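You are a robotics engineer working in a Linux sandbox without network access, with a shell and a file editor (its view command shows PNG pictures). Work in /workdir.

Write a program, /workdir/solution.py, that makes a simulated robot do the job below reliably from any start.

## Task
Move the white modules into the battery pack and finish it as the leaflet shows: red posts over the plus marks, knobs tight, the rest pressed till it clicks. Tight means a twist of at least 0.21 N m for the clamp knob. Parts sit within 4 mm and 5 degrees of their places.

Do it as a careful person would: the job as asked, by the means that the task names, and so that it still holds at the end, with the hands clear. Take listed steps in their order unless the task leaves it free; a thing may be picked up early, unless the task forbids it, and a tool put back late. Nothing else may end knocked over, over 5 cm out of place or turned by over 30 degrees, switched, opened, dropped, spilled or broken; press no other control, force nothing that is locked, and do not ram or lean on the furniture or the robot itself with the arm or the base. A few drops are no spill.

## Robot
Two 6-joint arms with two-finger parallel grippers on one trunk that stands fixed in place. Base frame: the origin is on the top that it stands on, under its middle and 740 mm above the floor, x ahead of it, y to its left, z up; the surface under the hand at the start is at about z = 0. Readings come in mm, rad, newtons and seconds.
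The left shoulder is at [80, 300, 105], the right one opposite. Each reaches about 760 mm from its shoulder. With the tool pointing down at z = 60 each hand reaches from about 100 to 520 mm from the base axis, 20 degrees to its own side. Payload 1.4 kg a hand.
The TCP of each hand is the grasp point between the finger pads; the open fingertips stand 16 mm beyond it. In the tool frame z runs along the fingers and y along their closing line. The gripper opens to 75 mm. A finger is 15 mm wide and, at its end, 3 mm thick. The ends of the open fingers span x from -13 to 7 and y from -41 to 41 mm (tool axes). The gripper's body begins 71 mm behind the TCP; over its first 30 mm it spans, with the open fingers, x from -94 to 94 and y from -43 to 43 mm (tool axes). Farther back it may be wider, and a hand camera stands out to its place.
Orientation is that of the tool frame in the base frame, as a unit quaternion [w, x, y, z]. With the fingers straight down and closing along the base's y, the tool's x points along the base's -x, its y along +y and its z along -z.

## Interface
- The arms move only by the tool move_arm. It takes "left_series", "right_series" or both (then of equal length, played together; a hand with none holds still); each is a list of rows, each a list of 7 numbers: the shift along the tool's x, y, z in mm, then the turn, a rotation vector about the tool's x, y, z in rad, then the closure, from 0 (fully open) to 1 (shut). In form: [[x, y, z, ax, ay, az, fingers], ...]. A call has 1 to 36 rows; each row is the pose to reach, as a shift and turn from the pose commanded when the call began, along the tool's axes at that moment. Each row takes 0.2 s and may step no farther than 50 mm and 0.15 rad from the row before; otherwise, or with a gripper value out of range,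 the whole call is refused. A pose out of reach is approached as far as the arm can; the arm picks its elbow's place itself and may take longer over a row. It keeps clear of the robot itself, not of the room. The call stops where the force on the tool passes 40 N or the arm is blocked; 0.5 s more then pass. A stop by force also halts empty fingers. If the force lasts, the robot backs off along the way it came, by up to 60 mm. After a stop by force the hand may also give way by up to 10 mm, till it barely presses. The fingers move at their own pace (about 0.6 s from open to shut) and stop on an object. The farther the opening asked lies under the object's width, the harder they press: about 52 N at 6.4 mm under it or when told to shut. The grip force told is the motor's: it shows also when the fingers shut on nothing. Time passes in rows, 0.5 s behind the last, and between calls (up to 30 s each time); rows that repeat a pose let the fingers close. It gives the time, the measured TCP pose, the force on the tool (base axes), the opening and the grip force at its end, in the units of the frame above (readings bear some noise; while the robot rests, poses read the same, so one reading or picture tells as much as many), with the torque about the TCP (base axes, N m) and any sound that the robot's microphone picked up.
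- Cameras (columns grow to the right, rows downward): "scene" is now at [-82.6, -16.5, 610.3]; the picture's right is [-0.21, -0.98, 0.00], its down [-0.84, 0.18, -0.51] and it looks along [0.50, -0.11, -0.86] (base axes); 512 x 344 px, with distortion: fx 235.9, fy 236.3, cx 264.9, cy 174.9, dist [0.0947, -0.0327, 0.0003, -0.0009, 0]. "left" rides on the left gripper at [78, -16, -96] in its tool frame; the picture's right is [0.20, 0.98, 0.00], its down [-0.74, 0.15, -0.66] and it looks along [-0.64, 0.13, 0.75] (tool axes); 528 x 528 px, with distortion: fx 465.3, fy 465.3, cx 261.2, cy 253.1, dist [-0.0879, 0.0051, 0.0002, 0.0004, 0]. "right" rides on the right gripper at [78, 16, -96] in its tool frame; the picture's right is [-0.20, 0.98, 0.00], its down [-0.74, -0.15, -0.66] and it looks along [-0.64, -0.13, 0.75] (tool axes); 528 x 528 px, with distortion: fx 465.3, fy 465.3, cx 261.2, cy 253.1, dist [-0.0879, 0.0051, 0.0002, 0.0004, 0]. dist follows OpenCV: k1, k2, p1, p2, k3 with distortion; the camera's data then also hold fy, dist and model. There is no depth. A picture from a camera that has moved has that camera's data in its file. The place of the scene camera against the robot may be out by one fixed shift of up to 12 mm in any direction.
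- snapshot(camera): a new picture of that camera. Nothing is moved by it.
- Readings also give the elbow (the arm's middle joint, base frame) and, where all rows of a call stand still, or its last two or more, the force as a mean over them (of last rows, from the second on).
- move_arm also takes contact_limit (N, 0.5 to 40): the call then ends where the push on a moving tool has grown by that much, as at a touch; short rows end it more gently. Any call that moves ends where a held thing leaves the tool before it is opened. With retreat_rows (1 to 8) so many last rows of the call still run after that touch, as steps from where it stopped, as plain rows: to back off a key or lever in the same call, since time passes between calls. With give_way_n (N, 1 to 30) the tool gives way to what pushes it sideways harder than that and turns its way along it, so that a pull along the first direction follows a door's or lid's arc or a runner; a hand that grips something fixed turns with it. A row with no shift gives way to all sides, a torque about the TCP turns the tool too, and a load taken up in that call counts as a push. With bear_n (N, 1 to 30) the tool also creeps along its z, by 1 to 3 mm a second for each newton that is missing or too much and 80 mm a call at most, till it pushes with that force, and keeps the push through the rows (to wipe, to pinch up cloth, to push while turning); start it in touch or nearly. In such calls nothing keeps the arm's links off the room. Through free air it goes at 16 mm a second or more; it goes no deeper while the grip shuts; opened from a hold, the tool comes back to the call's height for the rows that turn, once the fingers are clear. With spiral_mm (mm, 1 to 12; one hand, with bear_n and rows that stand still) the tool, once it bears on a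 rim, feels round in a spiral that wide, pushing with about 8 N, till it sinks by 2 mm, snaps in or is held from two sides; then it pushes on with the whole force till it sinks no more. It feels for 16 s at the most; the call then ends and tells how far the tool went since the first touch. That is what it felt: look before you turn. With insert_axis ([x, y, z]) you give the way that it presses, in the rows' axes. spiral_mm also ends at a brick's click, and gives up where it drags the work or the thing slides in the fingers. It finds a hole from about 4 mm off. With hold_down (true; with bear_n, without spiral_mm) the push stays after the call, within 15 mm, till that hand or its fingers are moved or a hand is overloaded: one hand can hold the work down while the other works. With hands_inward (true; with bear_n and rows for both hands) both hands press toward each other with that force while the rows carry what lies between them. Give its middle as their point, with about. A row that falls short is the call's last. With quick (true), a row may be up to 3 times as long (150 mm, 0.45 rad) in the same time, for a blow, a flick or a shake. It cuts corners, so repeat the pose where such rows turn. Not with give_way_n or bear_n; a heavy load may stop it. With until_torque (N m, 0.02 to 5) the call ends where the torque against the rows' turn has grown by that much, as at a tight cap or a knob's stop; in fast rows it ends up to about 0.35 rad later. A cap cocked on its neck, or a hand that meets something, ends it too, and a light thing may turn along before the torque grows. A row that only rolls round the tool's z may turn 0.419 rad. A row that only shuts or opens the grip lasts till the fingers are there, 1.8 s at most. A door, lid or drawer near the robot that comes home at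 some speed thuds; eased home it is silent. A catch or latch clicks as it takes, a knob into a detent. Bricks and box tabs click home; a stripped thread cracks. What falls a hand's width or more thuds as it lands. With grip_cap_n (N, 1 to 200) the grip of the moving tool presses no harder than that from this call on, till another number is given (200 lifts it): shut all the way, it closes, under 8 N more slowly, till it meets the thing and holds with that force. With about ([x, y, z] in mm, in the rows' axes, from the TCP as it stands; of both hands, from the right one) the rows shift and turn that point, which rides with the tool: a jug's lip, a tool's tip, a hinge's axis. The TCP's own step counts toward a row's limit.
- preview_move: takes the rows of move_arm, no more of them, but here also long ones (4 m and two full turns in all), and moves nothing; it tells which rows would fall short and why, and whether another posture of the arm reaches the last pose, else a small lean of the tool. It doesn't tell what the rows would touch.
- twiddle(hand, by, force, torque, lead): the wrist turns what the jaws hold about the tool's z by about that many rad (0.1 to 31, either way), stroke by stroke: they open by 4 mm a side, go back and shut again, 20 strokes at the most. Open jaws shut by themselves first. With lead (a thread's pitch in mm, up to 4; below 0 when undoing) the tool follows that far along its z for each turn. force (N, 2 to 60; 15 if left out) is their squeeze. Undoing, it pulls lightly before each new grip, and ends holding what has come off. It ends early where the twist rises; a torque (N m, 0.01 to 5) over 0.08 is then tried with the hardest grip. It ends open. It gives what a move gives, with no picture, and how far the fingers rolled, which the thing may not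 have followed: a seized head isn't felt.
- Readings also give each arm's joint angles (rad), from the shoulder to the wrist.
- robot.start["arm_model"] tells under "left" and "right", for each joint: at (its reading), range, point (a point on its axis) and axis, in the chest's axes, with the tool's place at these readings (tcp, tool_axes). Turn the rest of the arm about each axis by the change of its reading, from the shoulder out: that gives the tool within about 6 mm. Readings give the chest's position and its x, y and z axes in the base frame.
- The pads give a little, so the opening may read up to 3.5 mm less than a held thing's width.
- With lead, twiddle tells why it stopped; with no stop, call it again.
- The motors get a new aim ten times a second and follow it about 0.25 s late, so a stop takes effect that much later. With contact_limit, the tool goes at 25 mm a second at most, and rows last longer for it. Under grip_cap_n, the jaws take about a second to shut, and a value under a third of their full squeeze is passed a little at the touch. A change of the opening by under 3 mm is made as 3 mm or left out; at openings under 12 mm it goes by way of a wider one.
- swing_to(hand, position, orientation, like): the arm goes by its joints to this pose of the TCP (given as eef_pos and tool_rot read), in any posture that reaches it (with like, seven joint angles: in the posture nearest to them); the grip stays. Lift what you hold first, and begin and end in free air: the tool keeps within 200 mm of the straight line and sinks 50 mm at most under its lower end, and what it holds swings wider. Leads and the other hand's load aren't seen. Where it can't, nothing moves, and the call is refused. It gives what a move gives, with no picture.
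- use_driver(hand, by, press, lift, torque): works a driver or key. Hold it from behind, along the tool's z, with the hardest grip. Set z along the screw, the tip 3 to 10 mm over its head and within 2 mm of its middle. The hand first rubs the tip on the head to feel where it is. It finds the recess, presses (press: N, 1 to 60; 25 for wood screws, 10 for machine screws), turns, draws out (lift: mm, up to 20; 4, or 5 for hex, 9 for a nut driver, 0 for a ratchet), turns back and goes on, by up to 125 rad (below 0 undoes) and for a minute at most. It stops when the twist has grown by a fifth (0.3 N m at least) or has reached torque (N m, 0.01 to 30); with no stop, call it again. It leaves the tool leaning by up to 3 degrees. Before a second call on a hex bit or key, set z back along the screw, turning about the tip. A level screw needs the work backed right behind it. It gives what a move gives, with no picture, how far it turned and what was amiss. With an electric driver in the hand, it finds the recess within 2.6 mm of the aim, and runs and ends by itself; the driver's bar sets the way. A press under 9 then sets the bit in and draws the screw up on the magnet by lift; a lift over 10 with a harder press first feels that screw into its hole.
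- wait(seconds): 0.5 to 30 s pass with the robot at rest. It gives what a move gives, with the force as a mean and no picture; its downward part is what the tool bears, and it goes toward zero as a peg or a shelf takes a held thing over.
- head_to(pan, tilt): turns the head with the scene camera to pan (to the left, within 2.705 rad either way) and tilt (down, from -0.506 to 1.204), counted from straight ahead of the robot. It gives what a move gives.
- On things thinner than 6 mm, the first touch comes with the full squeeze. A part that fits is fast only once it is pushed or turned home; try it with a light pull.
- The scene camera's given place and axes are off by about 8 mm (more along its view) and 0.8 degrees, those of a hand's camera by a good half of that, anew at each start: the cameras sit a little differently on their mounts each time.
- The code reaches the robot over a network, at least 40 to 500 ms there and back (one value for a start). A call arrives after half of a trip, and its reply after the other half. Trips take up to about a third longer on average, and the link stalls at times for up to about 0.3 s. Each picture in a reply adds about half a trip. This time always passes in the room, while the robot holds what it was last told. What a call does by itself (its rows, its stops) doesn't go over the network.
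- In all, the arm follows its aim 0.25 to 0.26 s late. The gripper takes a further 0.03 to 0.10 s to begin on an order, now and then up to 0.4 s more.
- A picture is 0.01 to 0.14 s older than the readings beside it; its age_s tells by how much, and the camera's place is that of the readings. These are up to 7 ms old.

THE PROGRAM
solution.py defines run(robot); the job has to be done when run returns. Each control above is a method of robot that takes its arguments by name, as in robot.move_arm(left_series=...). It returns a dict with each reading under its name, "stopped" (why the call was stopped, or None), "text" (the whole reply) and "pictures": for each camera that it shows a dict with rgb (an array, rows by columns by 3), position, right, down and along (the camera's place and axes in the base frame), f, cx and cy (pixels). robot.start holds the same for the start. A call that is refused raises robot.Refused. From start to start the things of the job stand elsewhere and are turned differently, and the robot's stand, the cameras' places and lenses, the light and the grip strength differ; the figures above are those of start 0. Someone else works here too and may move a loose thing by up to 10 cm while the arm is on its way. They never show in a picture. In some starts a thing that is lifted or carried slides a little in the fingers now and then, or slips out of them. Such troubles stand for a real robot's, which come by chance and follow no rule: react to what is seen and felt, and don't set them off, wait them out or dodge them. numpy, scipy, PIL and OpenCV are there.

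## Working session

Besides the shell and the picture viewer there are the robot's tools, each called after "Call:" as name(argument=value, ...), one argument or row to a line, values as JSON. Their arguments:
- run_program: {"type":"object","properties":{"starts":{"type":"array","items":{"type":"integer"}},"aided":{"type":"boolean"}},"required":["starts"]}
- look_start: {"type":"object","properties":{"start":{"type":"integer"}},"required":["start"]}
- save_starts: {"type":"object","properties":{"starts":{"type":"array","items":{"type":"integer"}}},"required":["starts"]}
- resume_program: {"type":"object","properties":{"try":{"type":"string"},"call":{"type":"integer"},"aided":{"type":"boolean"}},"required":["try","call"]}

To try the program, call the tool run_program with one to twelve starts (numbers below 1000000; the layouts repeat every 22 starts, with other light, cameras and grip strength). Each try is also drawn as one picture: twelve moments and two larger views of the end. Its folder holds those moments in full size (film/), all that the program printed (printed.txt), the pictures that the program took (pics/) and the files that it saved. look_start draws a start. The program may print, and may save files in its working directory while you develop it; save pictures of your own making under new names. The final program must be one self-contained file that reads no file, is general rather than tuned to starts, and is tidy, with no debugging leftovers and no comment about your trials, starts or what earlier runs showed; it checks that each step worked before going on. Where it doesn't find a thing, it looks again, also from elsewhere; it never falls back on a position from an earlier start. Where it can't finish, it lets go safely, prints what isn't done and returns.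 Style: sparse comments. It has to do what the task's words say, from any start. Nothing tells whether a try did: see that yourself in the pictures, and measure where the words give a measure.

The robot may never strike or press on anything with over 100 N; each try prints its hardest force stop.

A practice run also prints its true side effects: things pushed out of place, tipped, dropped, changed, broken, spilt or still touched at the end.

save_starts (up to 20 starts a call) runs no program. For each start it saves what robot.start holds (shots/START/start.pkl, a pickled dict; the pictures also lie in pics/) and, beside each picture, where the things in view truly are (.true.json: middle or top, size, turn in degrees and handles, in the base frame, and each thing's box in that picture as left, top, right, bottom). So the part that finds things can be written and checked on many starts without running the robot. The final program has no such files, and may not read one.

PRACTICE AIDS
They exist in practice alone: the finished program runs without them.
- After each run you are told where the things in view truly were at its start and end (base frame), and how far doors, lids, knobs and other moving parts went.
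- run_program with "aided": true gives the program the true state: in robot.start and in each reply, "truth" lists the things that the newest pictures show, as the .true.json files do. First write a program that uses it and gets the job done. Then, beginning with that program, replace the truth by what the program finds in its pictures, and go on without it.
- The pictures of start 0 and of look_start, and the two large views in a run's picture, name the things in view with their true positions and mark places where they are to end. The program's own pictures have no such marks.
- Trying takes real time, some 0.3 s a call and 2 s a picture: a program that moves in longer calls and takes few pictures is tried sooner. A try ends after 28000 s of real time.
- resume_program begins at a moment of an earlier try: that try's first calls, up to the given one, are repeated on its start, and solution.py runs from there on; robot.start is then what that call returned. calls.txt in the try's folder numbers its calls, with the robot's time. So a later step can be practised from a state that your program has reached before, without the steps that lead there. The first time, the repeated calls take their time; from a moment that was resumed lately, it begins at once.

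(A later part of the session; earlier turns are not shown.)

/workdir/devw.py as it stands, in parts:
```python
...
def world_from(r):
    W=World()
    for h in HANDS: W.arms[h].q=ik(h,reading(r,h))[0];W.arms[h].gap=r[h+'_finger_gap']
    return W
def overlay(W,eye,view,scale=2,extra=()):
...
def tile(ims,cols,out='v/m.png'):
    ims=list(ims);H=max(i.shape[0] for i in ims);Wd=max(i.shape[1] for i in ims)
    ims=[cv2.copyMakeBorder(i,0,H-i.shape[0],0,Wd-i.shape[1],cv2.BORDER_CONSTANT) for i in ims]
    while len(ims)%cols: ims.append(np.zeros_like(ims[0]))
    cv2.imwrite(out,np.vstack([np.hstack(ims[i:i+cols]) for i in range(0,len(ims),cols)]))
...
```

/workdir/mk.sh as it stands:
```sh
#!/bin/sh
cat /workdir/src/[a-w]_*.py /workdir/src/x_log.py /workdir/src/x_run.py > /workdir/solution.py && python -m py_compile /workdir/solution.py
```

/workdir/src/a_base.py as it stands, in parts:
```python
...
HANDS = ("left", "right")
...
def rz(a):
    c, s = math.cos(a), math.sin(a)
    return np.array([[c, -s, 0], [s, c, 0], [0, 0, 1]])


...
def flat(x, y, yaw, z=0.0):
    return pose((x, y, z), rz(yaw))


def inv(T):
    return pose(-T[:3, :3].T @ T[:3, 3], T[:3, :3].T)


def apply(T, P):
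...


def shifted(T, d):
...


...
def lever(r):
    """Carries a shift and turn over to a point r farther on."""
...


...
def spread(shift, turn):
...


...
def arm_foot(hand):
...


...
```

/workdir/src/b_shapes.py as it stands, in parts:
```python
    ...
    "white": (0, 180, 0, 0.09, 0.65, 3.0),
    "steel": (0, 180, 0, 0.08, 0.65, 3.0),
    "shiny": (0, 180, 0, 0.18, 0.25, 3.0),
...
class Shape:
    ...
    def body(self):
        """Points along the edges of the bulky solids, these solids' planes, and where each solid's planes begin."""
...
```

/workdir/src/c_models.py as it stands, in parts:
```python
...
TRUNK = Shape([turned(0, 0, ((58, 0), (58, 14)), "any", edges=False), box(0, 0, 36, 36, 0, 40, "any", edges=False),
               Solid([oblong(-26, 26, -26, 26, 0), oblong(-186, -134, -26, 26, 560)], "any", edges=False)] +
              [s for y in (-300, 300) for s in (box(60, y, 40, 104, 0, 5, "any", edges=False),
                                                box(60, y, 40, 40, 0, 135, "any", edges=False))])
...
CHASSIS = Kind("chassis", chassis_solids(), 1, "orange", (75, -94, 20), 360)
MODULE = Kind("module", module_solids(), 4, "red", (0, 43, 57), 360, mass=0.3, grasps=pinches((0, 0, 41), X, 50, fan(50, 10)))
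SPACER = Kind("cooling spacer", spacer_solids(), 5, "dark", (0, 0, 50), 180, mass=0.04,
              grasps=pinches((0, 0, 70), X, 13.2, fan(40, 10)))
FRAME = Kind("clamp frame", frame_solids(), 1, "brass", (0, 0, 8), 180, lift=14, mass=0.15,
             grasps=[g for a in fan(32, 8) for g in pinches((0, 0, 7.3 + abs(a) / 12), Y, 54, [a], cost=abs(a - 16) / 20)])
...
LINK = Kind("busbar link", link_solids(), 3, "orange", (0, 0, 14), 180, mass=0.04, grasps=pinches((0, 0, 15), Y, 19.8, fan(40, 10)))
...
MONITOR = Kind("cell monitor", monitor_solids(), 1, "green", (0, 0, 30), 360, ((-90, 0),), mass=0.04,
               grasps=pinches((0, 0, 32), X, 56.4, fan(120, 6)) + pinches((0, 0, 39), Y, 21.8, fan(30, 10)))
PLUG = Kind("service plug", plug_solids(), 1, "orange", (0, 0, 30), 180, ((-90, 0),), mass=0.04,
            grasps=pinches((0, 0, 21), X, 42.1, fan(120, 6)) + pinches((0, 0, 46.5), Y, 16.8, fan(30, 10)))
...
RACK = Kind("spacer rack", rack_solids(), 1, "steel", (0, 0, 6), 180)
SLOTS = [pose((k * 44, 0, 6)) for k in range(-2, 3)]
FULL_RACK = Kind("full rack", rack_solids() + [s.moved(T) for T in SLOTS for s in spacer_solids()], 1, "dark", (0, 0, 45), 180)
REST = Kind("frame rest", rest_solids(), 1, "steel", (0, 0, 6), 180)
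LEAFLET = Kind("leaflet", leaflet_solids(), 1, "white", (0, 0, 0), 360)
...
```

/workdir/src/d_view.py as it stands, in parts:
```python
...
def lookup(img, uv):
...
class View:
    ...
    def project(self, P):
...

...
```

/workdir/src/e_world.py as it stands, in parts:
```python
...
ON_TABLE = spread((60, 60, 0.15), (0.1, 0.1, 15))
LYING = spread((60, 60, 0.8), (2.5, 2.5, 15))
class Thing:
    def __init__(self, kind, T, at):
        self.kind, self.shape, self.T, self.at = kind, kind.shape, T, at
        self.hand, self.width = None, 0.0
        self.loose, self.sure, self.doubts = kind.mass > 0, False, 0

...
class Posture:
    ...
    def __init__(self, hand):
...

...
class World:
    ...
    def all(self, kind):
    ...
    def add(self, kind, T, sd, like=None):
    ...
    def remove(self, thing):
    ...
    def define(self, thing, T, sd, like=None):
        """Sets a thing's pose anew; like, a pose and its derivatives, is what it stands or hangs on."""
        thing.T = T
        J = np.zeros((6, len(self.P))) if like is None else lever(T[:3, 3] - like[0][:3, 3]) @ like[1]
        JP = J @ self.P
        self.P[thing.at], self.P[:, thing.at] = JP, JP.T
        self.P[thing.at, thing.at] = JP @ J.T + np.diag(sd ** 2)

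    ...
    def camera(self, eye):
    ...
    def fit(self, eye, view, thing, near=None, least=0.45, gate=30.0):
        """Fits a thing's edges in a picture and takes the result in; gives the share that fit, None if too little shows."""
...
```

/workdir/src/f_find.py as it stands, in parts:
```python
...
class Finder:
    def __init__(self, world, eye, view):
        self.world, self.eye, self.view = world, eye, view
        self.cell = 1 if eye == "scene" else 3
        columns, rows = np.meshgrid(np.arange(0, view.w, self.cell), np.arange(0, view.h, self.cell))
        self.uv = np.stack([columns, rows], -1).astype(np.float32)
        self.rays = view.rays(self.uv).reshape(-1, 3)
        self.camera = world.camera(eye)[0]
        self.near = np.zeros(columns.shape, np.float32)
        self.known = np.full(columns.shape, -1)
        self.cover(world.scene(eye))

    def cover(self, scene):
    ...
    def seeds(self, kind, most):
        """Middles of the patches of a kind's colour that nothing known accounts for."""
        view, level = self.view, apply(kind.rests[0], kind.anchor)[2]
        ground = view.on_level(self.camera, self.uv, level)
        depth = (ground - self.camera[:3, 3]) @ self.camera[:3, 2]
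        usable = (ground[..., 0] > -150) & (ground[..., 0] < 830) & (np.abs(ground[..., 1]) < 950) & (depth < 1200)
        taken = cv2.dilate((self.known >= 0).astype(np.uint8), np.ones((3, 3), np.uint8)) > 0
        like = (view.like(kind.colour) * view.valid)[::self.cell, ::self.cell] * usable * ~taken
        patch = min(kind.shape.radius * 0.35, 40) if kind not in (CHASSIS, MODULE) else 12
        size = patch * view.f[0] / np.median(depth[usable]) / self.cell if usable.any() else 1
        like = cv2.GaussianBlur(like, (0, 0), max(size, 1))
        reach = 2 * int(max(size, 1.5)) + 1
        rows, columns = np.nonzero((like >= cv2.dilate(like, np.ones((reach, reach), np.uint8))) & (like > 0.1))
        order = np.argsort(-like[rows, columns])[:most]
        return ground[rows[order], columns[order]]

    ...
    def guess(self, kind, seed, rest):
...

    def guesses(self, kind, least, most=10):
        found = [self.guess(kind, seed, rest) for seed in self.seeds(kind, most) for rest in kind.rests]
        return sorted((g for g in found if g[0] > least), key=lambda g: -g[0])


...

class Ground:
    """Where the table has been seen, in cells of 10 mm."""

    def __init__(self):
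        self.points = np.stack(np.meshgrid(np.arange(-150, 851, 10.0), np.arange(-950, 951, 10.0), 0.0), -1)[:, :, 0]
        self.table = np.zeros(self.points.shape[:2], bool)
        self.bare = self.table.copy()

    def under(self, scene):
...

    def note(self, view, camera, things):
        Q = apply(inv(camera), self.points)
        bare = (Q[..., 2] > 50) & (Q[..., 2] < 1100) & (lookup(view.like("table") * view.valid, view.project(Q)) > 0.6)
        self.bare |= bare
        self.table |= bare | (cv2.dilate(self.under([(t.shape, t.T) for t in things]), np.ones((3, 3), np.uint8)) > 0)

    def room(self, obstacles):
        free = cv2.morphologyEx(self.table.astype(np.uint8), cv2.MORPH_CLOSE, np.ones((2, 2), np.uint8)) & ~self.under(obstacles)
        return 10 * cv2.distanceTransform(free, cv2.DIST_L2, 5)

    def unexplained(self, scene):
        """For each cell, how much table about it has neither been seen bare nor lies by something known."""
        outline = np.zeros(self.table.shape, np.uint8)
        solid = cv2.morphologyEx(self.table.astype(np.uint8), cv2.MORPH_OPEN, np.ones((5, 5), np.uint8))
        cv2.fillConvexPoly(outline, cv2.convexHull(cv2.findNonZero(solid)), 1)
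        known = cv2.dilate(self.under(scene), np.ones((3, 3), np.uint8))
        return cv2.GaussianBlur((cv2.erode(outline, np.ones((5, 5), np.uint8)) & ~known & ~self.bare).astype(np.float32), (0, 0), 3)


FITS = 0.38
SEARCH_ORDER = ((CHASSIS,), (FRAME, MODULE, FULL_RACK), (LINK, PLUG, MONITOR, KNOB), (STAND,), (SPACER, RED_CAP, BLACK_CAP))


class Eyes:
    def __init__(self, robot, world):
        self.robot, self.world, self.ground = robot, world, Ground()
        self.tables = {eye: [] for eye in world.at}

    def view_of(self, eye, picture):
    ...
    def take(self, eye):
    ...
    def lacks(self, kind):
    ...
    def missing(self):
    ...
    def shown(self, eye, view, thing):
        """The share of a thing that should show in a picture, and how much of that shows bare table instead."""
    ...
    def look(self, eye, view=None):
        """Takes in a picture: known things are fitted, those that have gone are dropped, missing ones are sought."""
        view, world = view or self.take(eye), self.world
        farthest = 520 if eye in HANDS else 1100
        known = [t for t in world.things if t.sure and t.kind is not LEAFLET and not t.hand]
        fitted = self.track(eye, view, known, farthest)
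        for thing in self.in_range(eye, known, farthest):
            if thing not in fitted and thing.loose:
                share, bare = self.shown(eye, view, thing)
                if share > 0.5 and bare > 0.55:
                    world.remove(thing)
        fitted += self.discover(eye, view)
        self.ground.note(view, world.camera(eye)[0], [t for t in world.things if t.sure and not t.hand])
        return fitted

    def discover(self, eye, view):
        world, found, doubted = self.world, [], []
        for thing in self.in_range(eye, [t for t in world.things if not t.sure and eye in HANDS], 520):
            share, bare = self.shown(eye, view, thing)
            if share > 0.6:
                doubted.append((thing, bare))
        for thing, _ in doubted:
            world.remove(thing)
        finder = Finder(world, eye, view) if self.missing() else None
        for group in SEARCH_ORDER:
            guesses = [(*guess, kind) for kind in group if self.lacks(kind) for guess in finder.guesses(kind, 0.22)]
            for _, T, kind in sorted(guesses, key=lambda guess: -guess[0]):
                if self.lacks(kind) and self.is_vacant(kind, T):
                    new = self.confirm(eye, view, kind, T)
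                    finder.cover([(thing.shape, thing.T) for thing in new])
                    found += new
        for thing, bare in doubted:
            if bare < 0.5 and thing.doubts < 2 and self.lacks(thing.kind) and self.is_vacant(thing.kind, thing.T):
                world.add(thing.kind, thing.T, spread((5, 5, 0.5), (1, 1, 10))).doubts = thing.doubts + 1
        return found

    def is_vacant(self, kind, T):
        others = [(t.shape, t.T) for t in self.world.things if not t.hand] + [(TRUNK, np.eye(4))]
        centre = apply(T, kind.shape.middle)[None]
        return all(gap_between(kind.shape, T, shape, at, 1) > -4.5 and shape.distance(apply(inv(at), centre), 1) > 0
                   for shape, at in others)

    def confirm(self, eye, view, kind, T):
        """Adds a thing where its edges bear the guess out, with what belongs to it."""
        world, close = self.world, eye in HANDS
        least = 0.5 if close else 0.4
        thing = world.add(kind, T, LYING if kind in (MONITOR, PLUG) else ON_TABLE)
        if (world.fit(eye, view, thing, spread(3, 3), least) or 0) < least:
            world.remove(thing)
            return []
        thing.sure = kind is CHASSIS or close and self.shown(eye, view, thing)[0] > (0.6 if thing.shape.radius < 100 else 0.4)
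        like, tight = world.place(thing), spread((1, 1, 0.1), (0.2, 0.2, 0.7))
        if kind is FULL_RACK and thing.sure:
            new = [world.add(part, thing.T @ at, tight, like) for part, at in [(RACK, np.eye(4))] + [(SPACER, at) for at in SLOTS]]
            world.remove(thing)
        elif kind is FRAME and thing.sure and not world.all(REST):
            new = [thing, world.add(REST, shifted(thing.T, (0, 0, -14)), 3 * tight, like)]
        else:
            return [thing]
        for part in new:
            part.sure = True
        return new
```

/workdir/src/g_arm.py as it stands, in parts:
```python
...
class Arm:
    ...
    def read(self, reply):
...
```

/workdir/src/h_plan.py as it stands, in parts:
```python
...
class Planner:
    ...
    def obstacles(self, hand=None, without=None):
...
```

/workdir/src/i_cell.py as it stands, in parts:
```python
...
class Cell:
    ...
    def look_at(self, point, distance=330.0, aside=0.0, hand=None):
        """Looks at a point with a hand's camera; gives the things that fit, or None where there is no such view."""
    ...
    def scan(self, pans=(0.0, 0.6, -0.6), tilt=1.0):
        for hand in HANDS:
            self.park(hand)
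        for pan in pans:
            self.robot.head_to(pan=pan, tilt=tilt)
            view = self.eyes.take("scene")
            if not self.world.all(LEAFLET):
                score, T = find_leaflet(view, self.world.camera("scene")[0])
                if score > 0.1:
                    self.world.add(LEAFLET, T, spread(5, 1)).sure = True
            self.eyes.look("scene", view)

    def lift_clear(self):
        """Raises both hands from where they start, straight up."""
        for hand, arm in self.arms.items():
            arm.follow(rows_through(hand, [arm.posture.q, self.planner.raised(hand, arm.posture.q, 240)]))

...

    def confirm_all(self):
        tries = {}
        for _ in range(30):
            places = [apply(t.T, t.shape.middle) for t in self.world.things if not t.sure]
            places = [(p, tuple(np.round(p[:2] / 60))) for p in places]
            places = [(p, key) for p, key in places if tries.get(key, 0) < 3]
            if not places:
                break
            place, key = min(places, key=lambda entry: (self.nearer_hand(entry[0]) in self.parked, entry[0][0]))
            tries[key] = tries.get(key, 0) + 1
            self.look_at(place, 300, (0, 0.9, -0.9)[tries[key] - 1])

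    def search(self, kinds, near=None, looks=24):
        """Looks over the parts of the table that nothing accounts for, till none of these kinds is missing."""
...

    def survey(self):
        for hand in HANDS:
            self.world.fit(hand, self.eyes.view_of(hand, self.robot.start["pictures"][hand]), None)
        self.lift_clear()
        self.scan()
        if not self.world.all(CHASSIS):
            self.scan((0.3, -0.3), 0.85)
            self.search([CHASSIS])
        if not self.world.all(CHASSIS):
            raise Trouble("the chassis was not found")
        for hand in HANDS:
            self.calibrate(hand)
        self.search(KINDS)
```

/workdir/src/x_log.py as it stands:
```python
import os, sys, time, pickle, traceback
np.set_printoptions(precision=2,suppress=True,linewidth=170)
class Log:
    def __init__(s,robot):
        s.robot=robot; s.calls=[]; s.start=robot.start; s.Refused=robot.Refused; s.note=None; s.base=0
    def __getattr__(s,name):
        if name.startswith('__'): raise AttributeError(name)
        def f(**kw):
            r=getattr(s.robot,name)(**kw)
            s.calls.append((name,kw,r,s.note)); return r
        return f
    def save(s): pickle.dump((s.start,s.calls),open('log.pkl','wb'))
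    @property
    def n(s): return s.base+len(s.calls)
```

View /workdir/v/m.png

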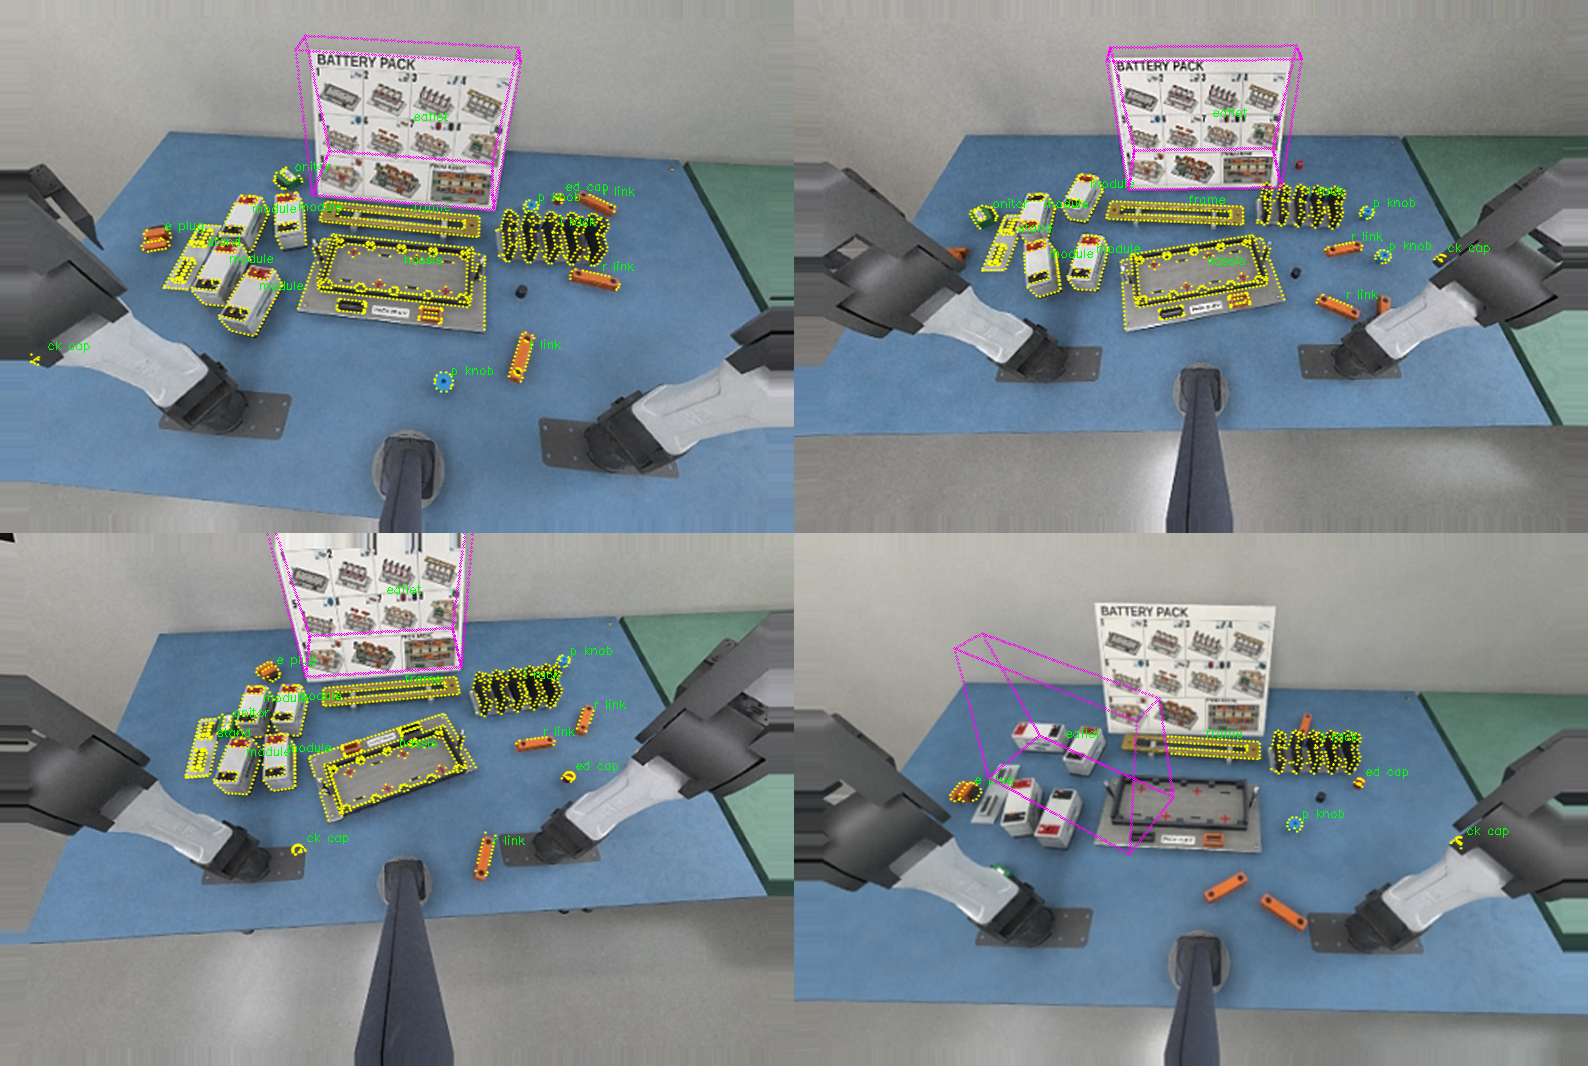

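```bash
cd /workdir; python - <<'E'
s=open('src/f_find.py').read()
def rep(a,b):
    global s
    assert a in s,a
    s=s.replace(a,b)
a=s.index('    def guesses(self');b=s.index('class Ground:')
s=s[:a]+'''    def leaflet(self):
        """The leaflet's pose by its lower edge: paper behind it, table before it and beside its ends."""
        def strip(x0, x1, y0, y1):
            return np.array([(x, y, 0) for x in np.linspace(x0, x1, 9) for y in (y0, y1)])

        view, into = self.view, inv(self.camera)
        taken = cv2.dilate((self.known >= 0).astype(np.float32), np.ones((3, 3), np.uint8))
        paper, table = view.like("paper") * view.valid * (1 - taken), np.maximum(view.like("table") * view.valid, 0.7 * taken)
        parts = ((paper, strip(-200, 200, 5, 14)), (table, strip(-200, 200, -14, -7)), (table, strip(224, 250, -4, 12)),
                 (table, strip(-250, -224, -4, 12)), (paper, strip(170, 200, 5, 14)), (paper, strip(-200, -170, 5, 14)),
                 (1 - table, strip(-190, 190, 50, 110)))
        places = np.stack(np.meshgrid(np.arange(330, 740, 4), np.arange(-520, 521, 8), 0), -1).reshape(-1, 1, 3)
        best = (0.0, None)
        for yaw in np.arange(-0.5, 0.51, 0.04) - math.pi / 2:
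            score, left = np.ones(len(places)), np.arange(len(places))
            for evidence, points in parts:
                uv = view.project(apply(into, places[left] + points @ rz(yaw).T))
                score[left] *= 0.15 + 0.85 * lookup(evidence, uv).mean(1)
                left = left[score[left] > max(best[0], 0.02)]
            if len(left):
                k = left[score[left].argmax()]
                best = (float(score[k]), flat(*places[k, 0, :2], yaw))
        return best

    def guesses(self, kind, least):
        if kind is LEAFLET:
            found = [self.leaflet()] if self.eye == "scene" else []
        else:
            found = [self.guess(kind, seed, rest) for seed in self.seeds(kind, 6 + kind.count) for rest in kind.rests]
        return [guess for guess in found if guess[0] > least]


'''+s[b:]
rep("((CHASSIS,), (FRAME, MODULE, FULL_RACK), (LINK","((CHASSIS,), (FRAME, MODULE, FULL_RACK), (LEAFLET,), (LINK")
rep("        like = cv2.GaussianBlur(like, (0, 0), max(size, 1))\n","""        around = cv2.GaussianBlur(view.like(kind.colour)[::self.cell, ::self.cell].copy(), (0, 0), 3 * max(size, 1))
        like = cv2.GaussianBlur(like, (0, 0), max(size, 1)) - around * (kind.shape.radius < 60)
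""")
rep("if self.lacks(kind) and self.is_vacant(kind, T):\n                    new","if self.lacks(kind) and (kind is LEAFLET or self.is_vacant(kind, T)):\n                    new")
rep("        if (world.fit(eye, view, thing, spread(3, 3), least) or 0) < least:","        if kind is not LEAFLET and (world.fit(eye, view, thing, spread(3, 3), least) or 0) < least:")
rep("thing.sure = kind is CHASSIS or close","thing.sure = kind in (CHASSIS, LEAFLET) or close")
rep("others = [(t.shape, t.T) for t in self.world.things if not t.hand] + [(TRUNK","others = [(t.shape, t.T) for t in self.world.things if not t.hand and t.kind is not LEAFLET] + [(TRUNK")
open('src/f_find.py','w').write(s)
s=open('src/b_shapes.py').read()
rep('''    "steel"''','''    "paper": (0, 180, 0, 0.18, 0.9, 3.0),
    "steel"''') if False else None
s=s.replace('    "steel": (0,','    "paper": (0, 180, 0, 0.17, 0.9, 3.0),\n    "steel": (0,')
open('src/b_shapes.py','w').write(s)
s=open('src/i_cell.py').read()
a=s.index('            view = self.eyes.take("scene")');b=s.index('    def lift_clear')
s=s[:a]+'            self.eyes.look("scene")\n\n'+s[b:]
open('src/i_cell.py','w').write(s)
E
cat > t12.py <<'E'
exec(open('devw.py').read())
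_g=Finder.guesses
def g(self,kind,least):
    t0=time.time();G=_g(self,kind,0.1);print('  ',kind.name,'%.1fs'%(time.time()-t0),sorted([round(x[0],2) for x in G])[::-1]);return [x for x in G if x[0]>least]
Finder.guesses=g
_c=Eyes.confirm
def c(self,eye,view,kind,T):
    r=_c(self,eye,view,kind,T)
    if not r or self.world.last_fit['share']<0.5: print('      ',kind.name,T[:2,3],bool(r),round(self.world.last_fit['share'],2),round(self.world.last_fit['surprise']))
    return r
Eyes.confirm=c
ims=[]
for s in (5,17):
    st,calls=pickle.load(open(f'runs/005_start{s}/log.pkl','rb'))
    n,kw,r,note=[c for c in calls if c[3] and c[1].get('camera')=='scene'][0]
    W=world_from(note[2]['left']);E=Eyes(None,W);v=E.view_of('scene',r['pictures']['scene'])
    t0=time.time()
    E.look('scene',v);print(time.time()-t0,[k.name for k in E.missing()])
    im=overlay(W,'scene',v,1.55,[(t,t.kind.name[-6:]) for t in W.things])
    for t in W.all(LEAFLET):
      for p in v.project(apply(inv(W.camera('scene')[0])@t.T,LEAFLET.shape.body[0])): cv2.circle(im,(int(p[0]*1.55),int(p[1]*1.55)),1,(255,0,255))
    ims.append(im)
tile(ims,2)
E
export OMP_NUM_THREADS=1 OPENBLAS_NUM_THREADS=1; python t12.py
```

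```text
   chassis 9.1s [0.79, 0.23, 0.19]
   clamp frame 0.2s [0.62, 0.57]
   module 0.5s [0.75, 0.74, 0.71, 0.62]
   full rack 1.3s [0.7, 0.35, 0.31, 0.3, 0.22, 0.22, 0.14]
   leaflet 0.3s [0.48]
   busbar link 0.1s [0.44, 0.42, 0.25, 0.2]
   service plug 0.1s [0.43, 0.34, 0.34, 0.17]
   cell monitor 0.1s [0.49, 0.14]
   clamp knob 0.0s [0.65, 0.59]
       service plug [297.13 588.28] False 0.4 0
       busbar link [322.85 582.78] False 0.2 0
   plug stand 0.4s [0.76, 0.5, 0.5, 0.44, 0.43, 0.43, 0.39]
   red cap 0.0s [0.43]
   black cap 0.0s [0.45, 0.38, 0.35, 0.35, 0.21, 0.18]
       red cap [ 646.51 -284.55] False 0.55 0
12.546689510345459 ['busbar link', 'service plug', 'red cap']
   chassis 8.1s [0.76, 0.2]
   clamp frame 0.2s [0.51, 0.46]
   module 0.5s [0.68, 0.66, 0.65, 0.6]
   full rack 1.3s [0.64, 0.28, 0.27, 0.26, 0.25, 0.18, 0.17]
       clamp frame [520.07  41.41] True 0.43 0
   leaflet 0.3s [0.63]
       leaflet [590.  64.] True 0.43 0
   busbar link 0.1s [0.44, 0.44, 0.32, 0.29]
   service plug 0.1s [0.58, 0.39, 0.3, 0.29]
   cell monitor 0.1s [0.14, 0.13]
   clamp knob 0.0s [0.6]
       busbar link [150.71 -39.82] False 0.37 0
       busbar link [ 103.96 -142.46] True 0.4 0
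       busbar link [ 620.25 -267.7 ] False 0.4 0
   plug stand 0.4s [0.61, 0.57, 0.53, 0.53, 0.5, 0.5, 0.43]
       plug stand [ -78.43 -147.31] False 0.22 0
       plug stand [-76.16 146.41] False 0.23 0
       plug stand [-73.85 145.68] False 0.22 0
       plug stand [-74.76 248.97] False 0.19 0
       plug stand [-73.38 358.55] False 0.19 0
       plug stand [-70.03 526.57] False 0.22 0
       plug stand [573.54 790.31] False 0.06 0
   red cap 0.0s [0.45]
   black cap 0.0s [0.49, 0.49, 0.37, 0.22, 0.22, 0.19]
       black cap [311.81 590.66] True 0.49 0
11.656585693359375 ['busbar link', 'cell monitor', 'clamp knob', 'plug stand']
```

View /workdir/v/m.png

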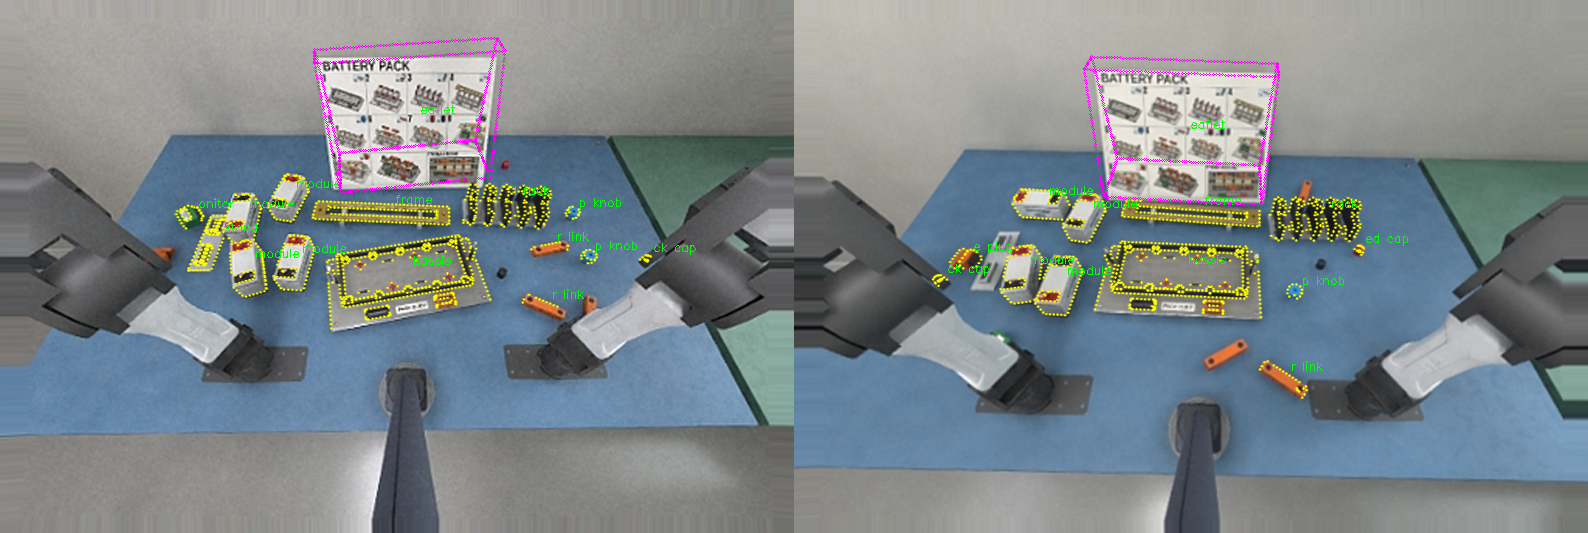

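```bash
cd /workdir; python - <<'E'
s=open('src/f_find.py').read()
def rep(a,b):
    global s
    assert a in s,a
    s=s.replace(a,b)
rep("def __init__(self, world, eye, view):\n        self.world, self.eye, self.view = world, eye, view","def __init__(self, world, ground, eye, view):\n        self.ground, self.eye, self.view = ground, eye, view")
rep("usable = (ground[..., 0] > -150) & (ground[..., 0] < 830) & (np.abs(ground[..., 1]) < 950) & (depth < 1200)",
    "usable = self.ground.holds(ground) & (depth < (1200 if self.eye == \"scene\" else 620))")
a=s.index('    def note(self');b=s.index('    def room(self')
s=s[:a]+'''    def note(self, view, camera, scene):
        Q = apply(inv(camera), self.points)
        bare = (Q[..., 2] > 50) & (Q[..., 2] < 1200) & (lookup(view.like("table") * view.valid, view.project(Q)) > 0.6)
        self.bare |= bare
        self.table |= bare | (cv2.dilate(self.under(scene), np.ones((3, 3), np.uint8)) > 0)
        cells = cv2.findNonZero(cv2.morphologyEx(self.table.astype(np.uint8), cv2.MORPH_OPEN, np.ones((5, 5), np.uint8)))
        if cells is not None:
            cv2.fillConvexPoly(self.outline, cv2.convexHull(cells), 1)

    def holds(self, P):
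        return lookup(cv2.erode(self.outline, np.ones((3, 3), np.uint8)), (P - self.points[0, 0])[..., :2] / 10) > 0

    def near(self, point, reach):
        return np.exp(-np.sum((self.points - point)[..., :2] ** 2, axis=-1) / reach ** 2)

'''+s[b:]
rep("        self.bare = self.table.copy()\n","        self.bare, self.outline = self.table.copy(), self.table.astype(np.uint8)\n")
a=s.index('        outline = np.zeros(self.table.shape');b=s.index('FITS =')
s=s[:a]+'''        known = cv2.dilate(self.under(scene), np.ones((3, 3), np.uint8))
        open_cells = cv2.erode(self.outline, np.ones((5, 5), np.uint8)) & ~known & ~self.bare
        return cv2.GaussianBlur(open_cells.astype(np.float32), (0, 0), 3)


'''+s[b:]
rep("        self.tables = {eye: [] for eye in world.at}\n","        self.tables, self.leads = {eye: [] for eye in world.at}, []\n")
rep("known = [t for t in world.things if t.sure and t.kind is not LEAFLET and not t.hand]","known = [t for t in world.things if t.kind is not LEAFLET and not t.hand]")
rep('''        fitted += self.discover(eye, view)
        self.ground.note(view, world.camera(eye)[0], [t for t in world.things if t.sure and not t.hand])
        return fitted
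''','''        self.ground.note(view, world.camera(eye)[0], [(t.shape, t.T) for t in world.things if not t.hand])
        return fitted + self.discover(eye, view)
''')
a=s.index('    def discover(self');b=s.index('    def is_vacant')
s=s[:a]+'''    def discover(self, eye, view):
        finder, found = Finder(self.world, self.ground, eye, view) if self.missing() else None, []
        for group in SEARCH_ORDER:
            guesses = [(*guess, kind) for kind in group if self.lacks(kind) for guess in finder.guesses(kind, 0.15)]
            for score, T, kind in sorted(guesses, key=lambda guess: -guess[0]):
                if self.lacks(kind) and (kind is LEAFLET or self.is_vacant(kind, T)):
                    plain = score > 0.25 if eye in HANDS or kind is LEAFLET else score > 0.42 and kind in LARGE
                    new = self.confirm(eye, view, kind, T) if plain else []
                    if new:
                        finder.cover([(thing.shape, thing.T) for thing in new])
                    elif kind is not LEAFLET:
                        self.leads.append((kind, T, score))
                    found += new
        return found

'''+s[b:]
a=s.index('        world, close = self.world, eye in HANDS')
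s=s[:a]+'''        world = self.world
        thing = world.add(kind, T, LYING if kind in (MONITOR, PLUG) else ON_TABLE)
        if kind is LEAFLET:
            return [thing]
        least, shows = 0.5 if eye in HANDS else 0.35, self.shown(eye, view, thing)[0] > (0.4 if kind in LARGE else 0.6)
        if not shows or (world.fit(eye, view, thing, spread(3, 3), least) or 0) < least:
            world.remove(thing)
            return []
        like, tight = world.place(thing), spread((1, 1, 0.1), (0.2, 0.2, 0.7))
        if kind is FULL_RACK:
            world.remove(thing)
            parts = [(RACK, np.eye(4))] + [(SPACER, slot) for slot in SLOTS]
            return [world.add(part, thing.T @ at, tight, like) for part, at in parts]
        if kind is FRAME and not world.all(REST):
            return [thing, world.add(REST, shifted(thing.T, (0, 0, -14)), 3 * tight, like)]
        return [thing]
'''
rep("            world.remove(thing)\n            parts = [(RACK, np.eye(4))] + [(SPACER, slot) for slot in SLOTS]\n            return [world.add(part, thing.T @ at, tight, like) for part, at in parts]",
"""            spacers = [world.add(SPACER, thing.T @ slot, tight, like) for slot in SLOTS]
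            rack = world.add(RACK, thing.T, tight, world.place(thing))
            world.remove(thing)
            return spacers + [rack]""")
rep("FITS = 0.38\n","FITS = 0.38\nLARGE = (CHASSIS, FRAME, MODULE, FULL_RACK)\n")
open('src/f_find.py','w').write(s)

s=open('src/e_world.py').read()
rep("self.loose, self.sure, self.doubts = kind.mass > 0, False, 0","self.loose = kind.mass > 0")
rep("""        J = np.zeros((6, len(self.P))) if like is None else lever(T[:3, 3] - like[0][:3, 3]) @ like[1]
""","""        J = np.zeros((6, len(self.P)))
        if like is not None:
            J[:, :like[1].shape[1]] = lever(T[:3, 3] - like[0][:3, 3]) @ like[1]
""")
open('src/e_world.py','w').write(s)

s=open('src/i_cell.py').read()
a=s.index('    def confirm_all');b=s.index('    def survey')
s=s[:a]+'''    def search(self, kinds, near=None, looks=30):
        """Follows up leads and looks over the table that nothing accounts for, till none of these kinds is missing."""
        eyes, ground = self.eyes, self.eyes.ground
        fresh = np.min([np.linalg.norm(ground.points - arm_foot(hand), axis=-1) for hand in HANDS], axis=0) < 760
        for count in range(looks):
            wanted = set(kinds) & set(eyes.missing())
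            if not wanted:
                break
            eyes.leads = [(kind, T, score) for kind, T, score in eyes.leads if eyes.lacks(kind) and eyes.is_vacant(kind, T)]
            leads = [3 * score * ground.near(apply(T, kind.shape.middle), 25) for kind, T, score in eyes.leads if kind in wanted]
            worth = np.max([0.6 * ground.unexplained(self.planner.obstacles()) + 0.01 * ground.outline] + leads, axis=0)
            if near is not None:
                worth = worth + 0.8 * ground.near(near, 130) * ground.outline
            place = ground.points[np.unravel_index((worth * fresh).argmax(), worth.shape)]
            fresh = fresh * (1 - 0.75 * ground.near(place, 80))
            self.look_at(place, 330, (0, 0.8, -0.8)[count % 3])

'''+s[b:]
open('src/i_cell.py','w').write(s)
E
./mk.sh
```

```text
(no output)
```

Call:
run_program(
  starts=[17,5],
)

```text
start 17: the program ran to its end; ended at 6 s after 2 calls; force stops 0; side effects: none; picture: runs/010_start17/film.png
truly, at the start (base frame, mm): pack chassis middle [310.0, 48.0, 42.0], turned -92.0 degrees; pack module middle [274.0, 302.0, 36.0], turned 87.0 degrees; pack module middle [301.0, 390.0, 36.0], turned -80.0 degrees; pack module middle [472.0, 293.0, 36.0], turned -100.0 degrees; pack module middle [514.0, 414.0, 36.0], turned -3.0 degrees; cooling spacer middle [481.0, -185.0, 47.0], turned -89.0 degrees; cooling spacer middle [482.0, -229.0, 47.0], turned -89.0 degrees; cooling spacer middle [482.0, -273.0, 47.0], turned -89.0 degrees; cooling spacer middle [483.0, -317.0, 47.0], turned -89.0 degrees; cooling spacer middle [483.0, -361.0, 47.0], turned -89.0 degrees; clamp frame middle [507.0, 34.0, 18.0], turned -94.0 degrees; clamp knob middle [275.0, -199.0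, 15.0], turned -110.0 degrees; clamp knob middle [159.0, -442.0, 15.0], turned 91.0 degrees; busbar link middle [137.0, -49.0, 9.0], turned -60.0 degrees; busbar link middle [92.0, -154.0, 9.0], turned 55.0 degrees; busbar link middle [603.0, -277.0, 9.0], turned -21.0 degrees
truly, at the end (base frame, mm): pack chassis middle [310.0, 48.0, 42.0], turned -92.0 degrees; pack module middle [274.0, 302.0, 36.0], turned 87.0 degrees; pack module middle [301.0, 390.0, 36.0], turned -80.0 degrees; pack module middle [472.0, 293.0, 36.0], turned -100.0 degrees; pack module middle [514.0, 414.0, 36.0], turned -3.0 degrees; cooling spacer middle [481.0, -185.0, 47.0], turned -89.0 degrees; cooling spacer middle [482.0, -229.0, 47.0], turned -89.0 degrees; cooling spacer middle [482.0, -273.0, 47.0], turned -89.0 degrees; cooling spacer middle [483.0, -317.0, 47.0], turned -89.0 degrees; cooling spacer middle [483.0, -361.0, 47.0], turned -89.0 degrees; clamp frame middle [507.0, 34.0, 18.0], turned -94.0 degrees; clamp knob middle [275.0, -199.0, 15.0], turned -110.0 degrees; busbar link middle [137.0, -49.0, 9.0], turned -60.0 degrees; busbar link middle [92.0, -154.0, 9.0], turned 55.0 degrees; busbar link middle [603.0, -277.0, 9.0], turned -21.0 degrees; terminal cap middle [359.0, -275.0, 11.0], turned -110.0 degrees
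Traceback (most recent call last):
  File "solution.py", line 1781, in run
    cell=Cell(robot);cell.survey()
                     ~~~~~~~~~~~^^
  File "solution.py", line 1755, in survey
    self.scan()
    ~~~~~~~~~^^
  File "solution.py", line 1717, in scan
    self.park(hand)
    ~~~~~~~~~^^^^^^
  File "solution.py", line 1686, in park
    self.go(hand, PARKED * (SIDE[hand], 1, 1, 1, 1, 1))
    ~~~~~~~^^^^^^^^^^^^^^^^^^^^^^^^^^^^^^^^^^^^^^^^^^^^
  File "solution.py", line 1682, in go
    self.arms[hand].follow(self.planner.path(hand, q))
                           ~~~~~~~~~~~~~~~~~^^^^^^^^^
  File "solution.py", line 1519, in path
    ends = [room_at(q) for q in (arm.q, goal)]
            ~~~~~~~^^^
  File "solution.py", line 1517, in room_at
    return self.room(hand, T, arm.gap, obstacles, arm.held, floor=self.headroom), T[:3, 3]
           ~~~~~~~~~^^^^^^^^^^^^^^^^^^^^^^^^^^^^^^^^^^^^^^^^^^^^^^^^^^^^^^^^^^^^
  File "solution.py", line 1480, in room
    parts = [(fingers_shape(round(gap)), T, 0), (CASING, T, 2)] + [(held.shape, T @ held.T, 0)] * bool(held)
                                                                    ^^^^^^^^^^
AttributeError: 'NoneType' object has no attribute 'shape'

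start 5: the program ran to its end; ended at 6 s after 2 calls; force stops 0; side effects: none; picture: runs/010_start5/film.png
truly, at the start (base frame, mm): pack chassis middle [245.0, 0.0, 42.0], turned -79.0 degrees; pack module middle [279.0, 252.0, 36.0], turned -94.0 degrees; pack module middle [267.0, 356.0, 36.0], turned -71.0 degrees; pack module middle [479.0, 304.0, 36.0], turned -102.0 degrees; pack module middle [411.0, 406.0, 36.0], turned 94.0 degrees; cooling spacer middle [457.0, -170.0, 47.0], turned -95.0 degrees; cooling spacer middle [453.0, -214.0, 47.0], turned -95.0 degrees; cooling spacer middle [450.0, -258.0, 47.0], turned -95.0 degrees; cooling spacer middle [446.0, -302.0, 47.0], turned -95.0 degrees; cooling spacer middle [443.0, -346.0, 47.0], turned -95.0 degrees; clamp frame middle [438.0, 63.0, 18.0], turned -93.0 degrees; clamp knob middle [434.0, -434.0, 15.0], turned -9.0 degrees; busbar link middle [329.0, -353.0, 9.0], turned -78.0 degrees; busbar link middle [175.0, -301.0, 9.0], turned -118.0 degrees; terminal cap middle [262.0, -224.0, 11.0], turned -121.0 degrees; terminal cap middle [631.0, -296.0, 11.0], turned 157.0 degrees
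truly, at the end (base frame, mm): pack chassis middle [245.0, 0.0, 42.0], turned -79.0 degrees; pack module middle [279.0, 252.0, 36.0], turned -94.0 degrees; pack module middle [267.0, 356.0, 36.0], turned -71.0 degrees; pack module middle [479.0, 304.0, 36.0], turned -102.0 degrees; pack module middle [411.0, 406.0, 36.0], turned 94.0 degrees; cooling spacer middle [457.0, -170.0, 47.0], turned -95.0 degrees; cooling spacer middle [453.0, -214.0, 47.0], turned -95.0 degrees; cooling spacer middle [450.0, -258.0, 47.0], turned -95.0 degrees; cooling spacer middle [446.0, -302.0, 47.0], turned -95.0 degrees; cooling spacer middle [443.0, -346.0, 47.0], turned -95.0 degrees; clamp frame middle [438.0, 63.0, 18.0], turned -93.0 degrees; clamp knob middle [298.0, -434.0, 15.0], turned -175.0 degrees; clamp knob middle [434.0, -434.0, 15.0], turned -9.0 degrees; busbar link middle [329.0, -353.0, 9.0], turned -78.0 degrees; busbar link middle [175.0, -301.0, 9.0], turned -118.0 degrees; terminal cap middle [262.0, -224.0, 11.0], turned -121.0 degrees
Traceback (most recent call last):
  File "solution.py", line 1781, in run
    cell=Cell(robot);cell.survey()
                     ~~~~~~~~~~~^^
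  File "solution.py", line 1755, in survey
    self.scan()
    ~~~~~~~~~^^
  File "solution.py", line 1717, in scan
    self.park(hand)
    ~~~~~~~~~^^^^^^
  File "solution.py", line 1686, in park
    self.go(hand, PARKED * (SIDE[hand], 1, 1, 1, 1, 1))
    ~~~~~~~^^^^^^^^^^^^^^^^^^^^^^^^^^^^^^^^^^^^^^^^^^^^
  File "solution.py", line 1682, in go
    self.arms[hand].follow(self.planner.path(hand, q))
                           ~~~~~~~~~~~~~~~~~^^^^^^^^^
  File "solution.py", line 1519, in path
    ends = [room_at(q) for q in (arm.q, goal)]
            ~~~~~~~^^^
  File "solution.py", line 1517, in room_at
    return self.room(hand, T, arm.gap, obstacles, arm.held, floor=self.headroom), T[:3, 3]
           ~~~~~~~~~^^^^^^^^^^^^^^^^^^^^^^^^^^^^^^^^^^^^^^^^^^^^^^^^^^^^^^^^^^^^
  File "solution.py", line 1480, in room
    parts = [(fingers_shape(round(gap)), T, 0), (CASING, T, 2)] + [(held.shape, T @ held.T, 0)] * bool(held)
                                                                    ^^^^^^^^^^
AttributeError: 'NoneType' object has no attribute 'shape'
```

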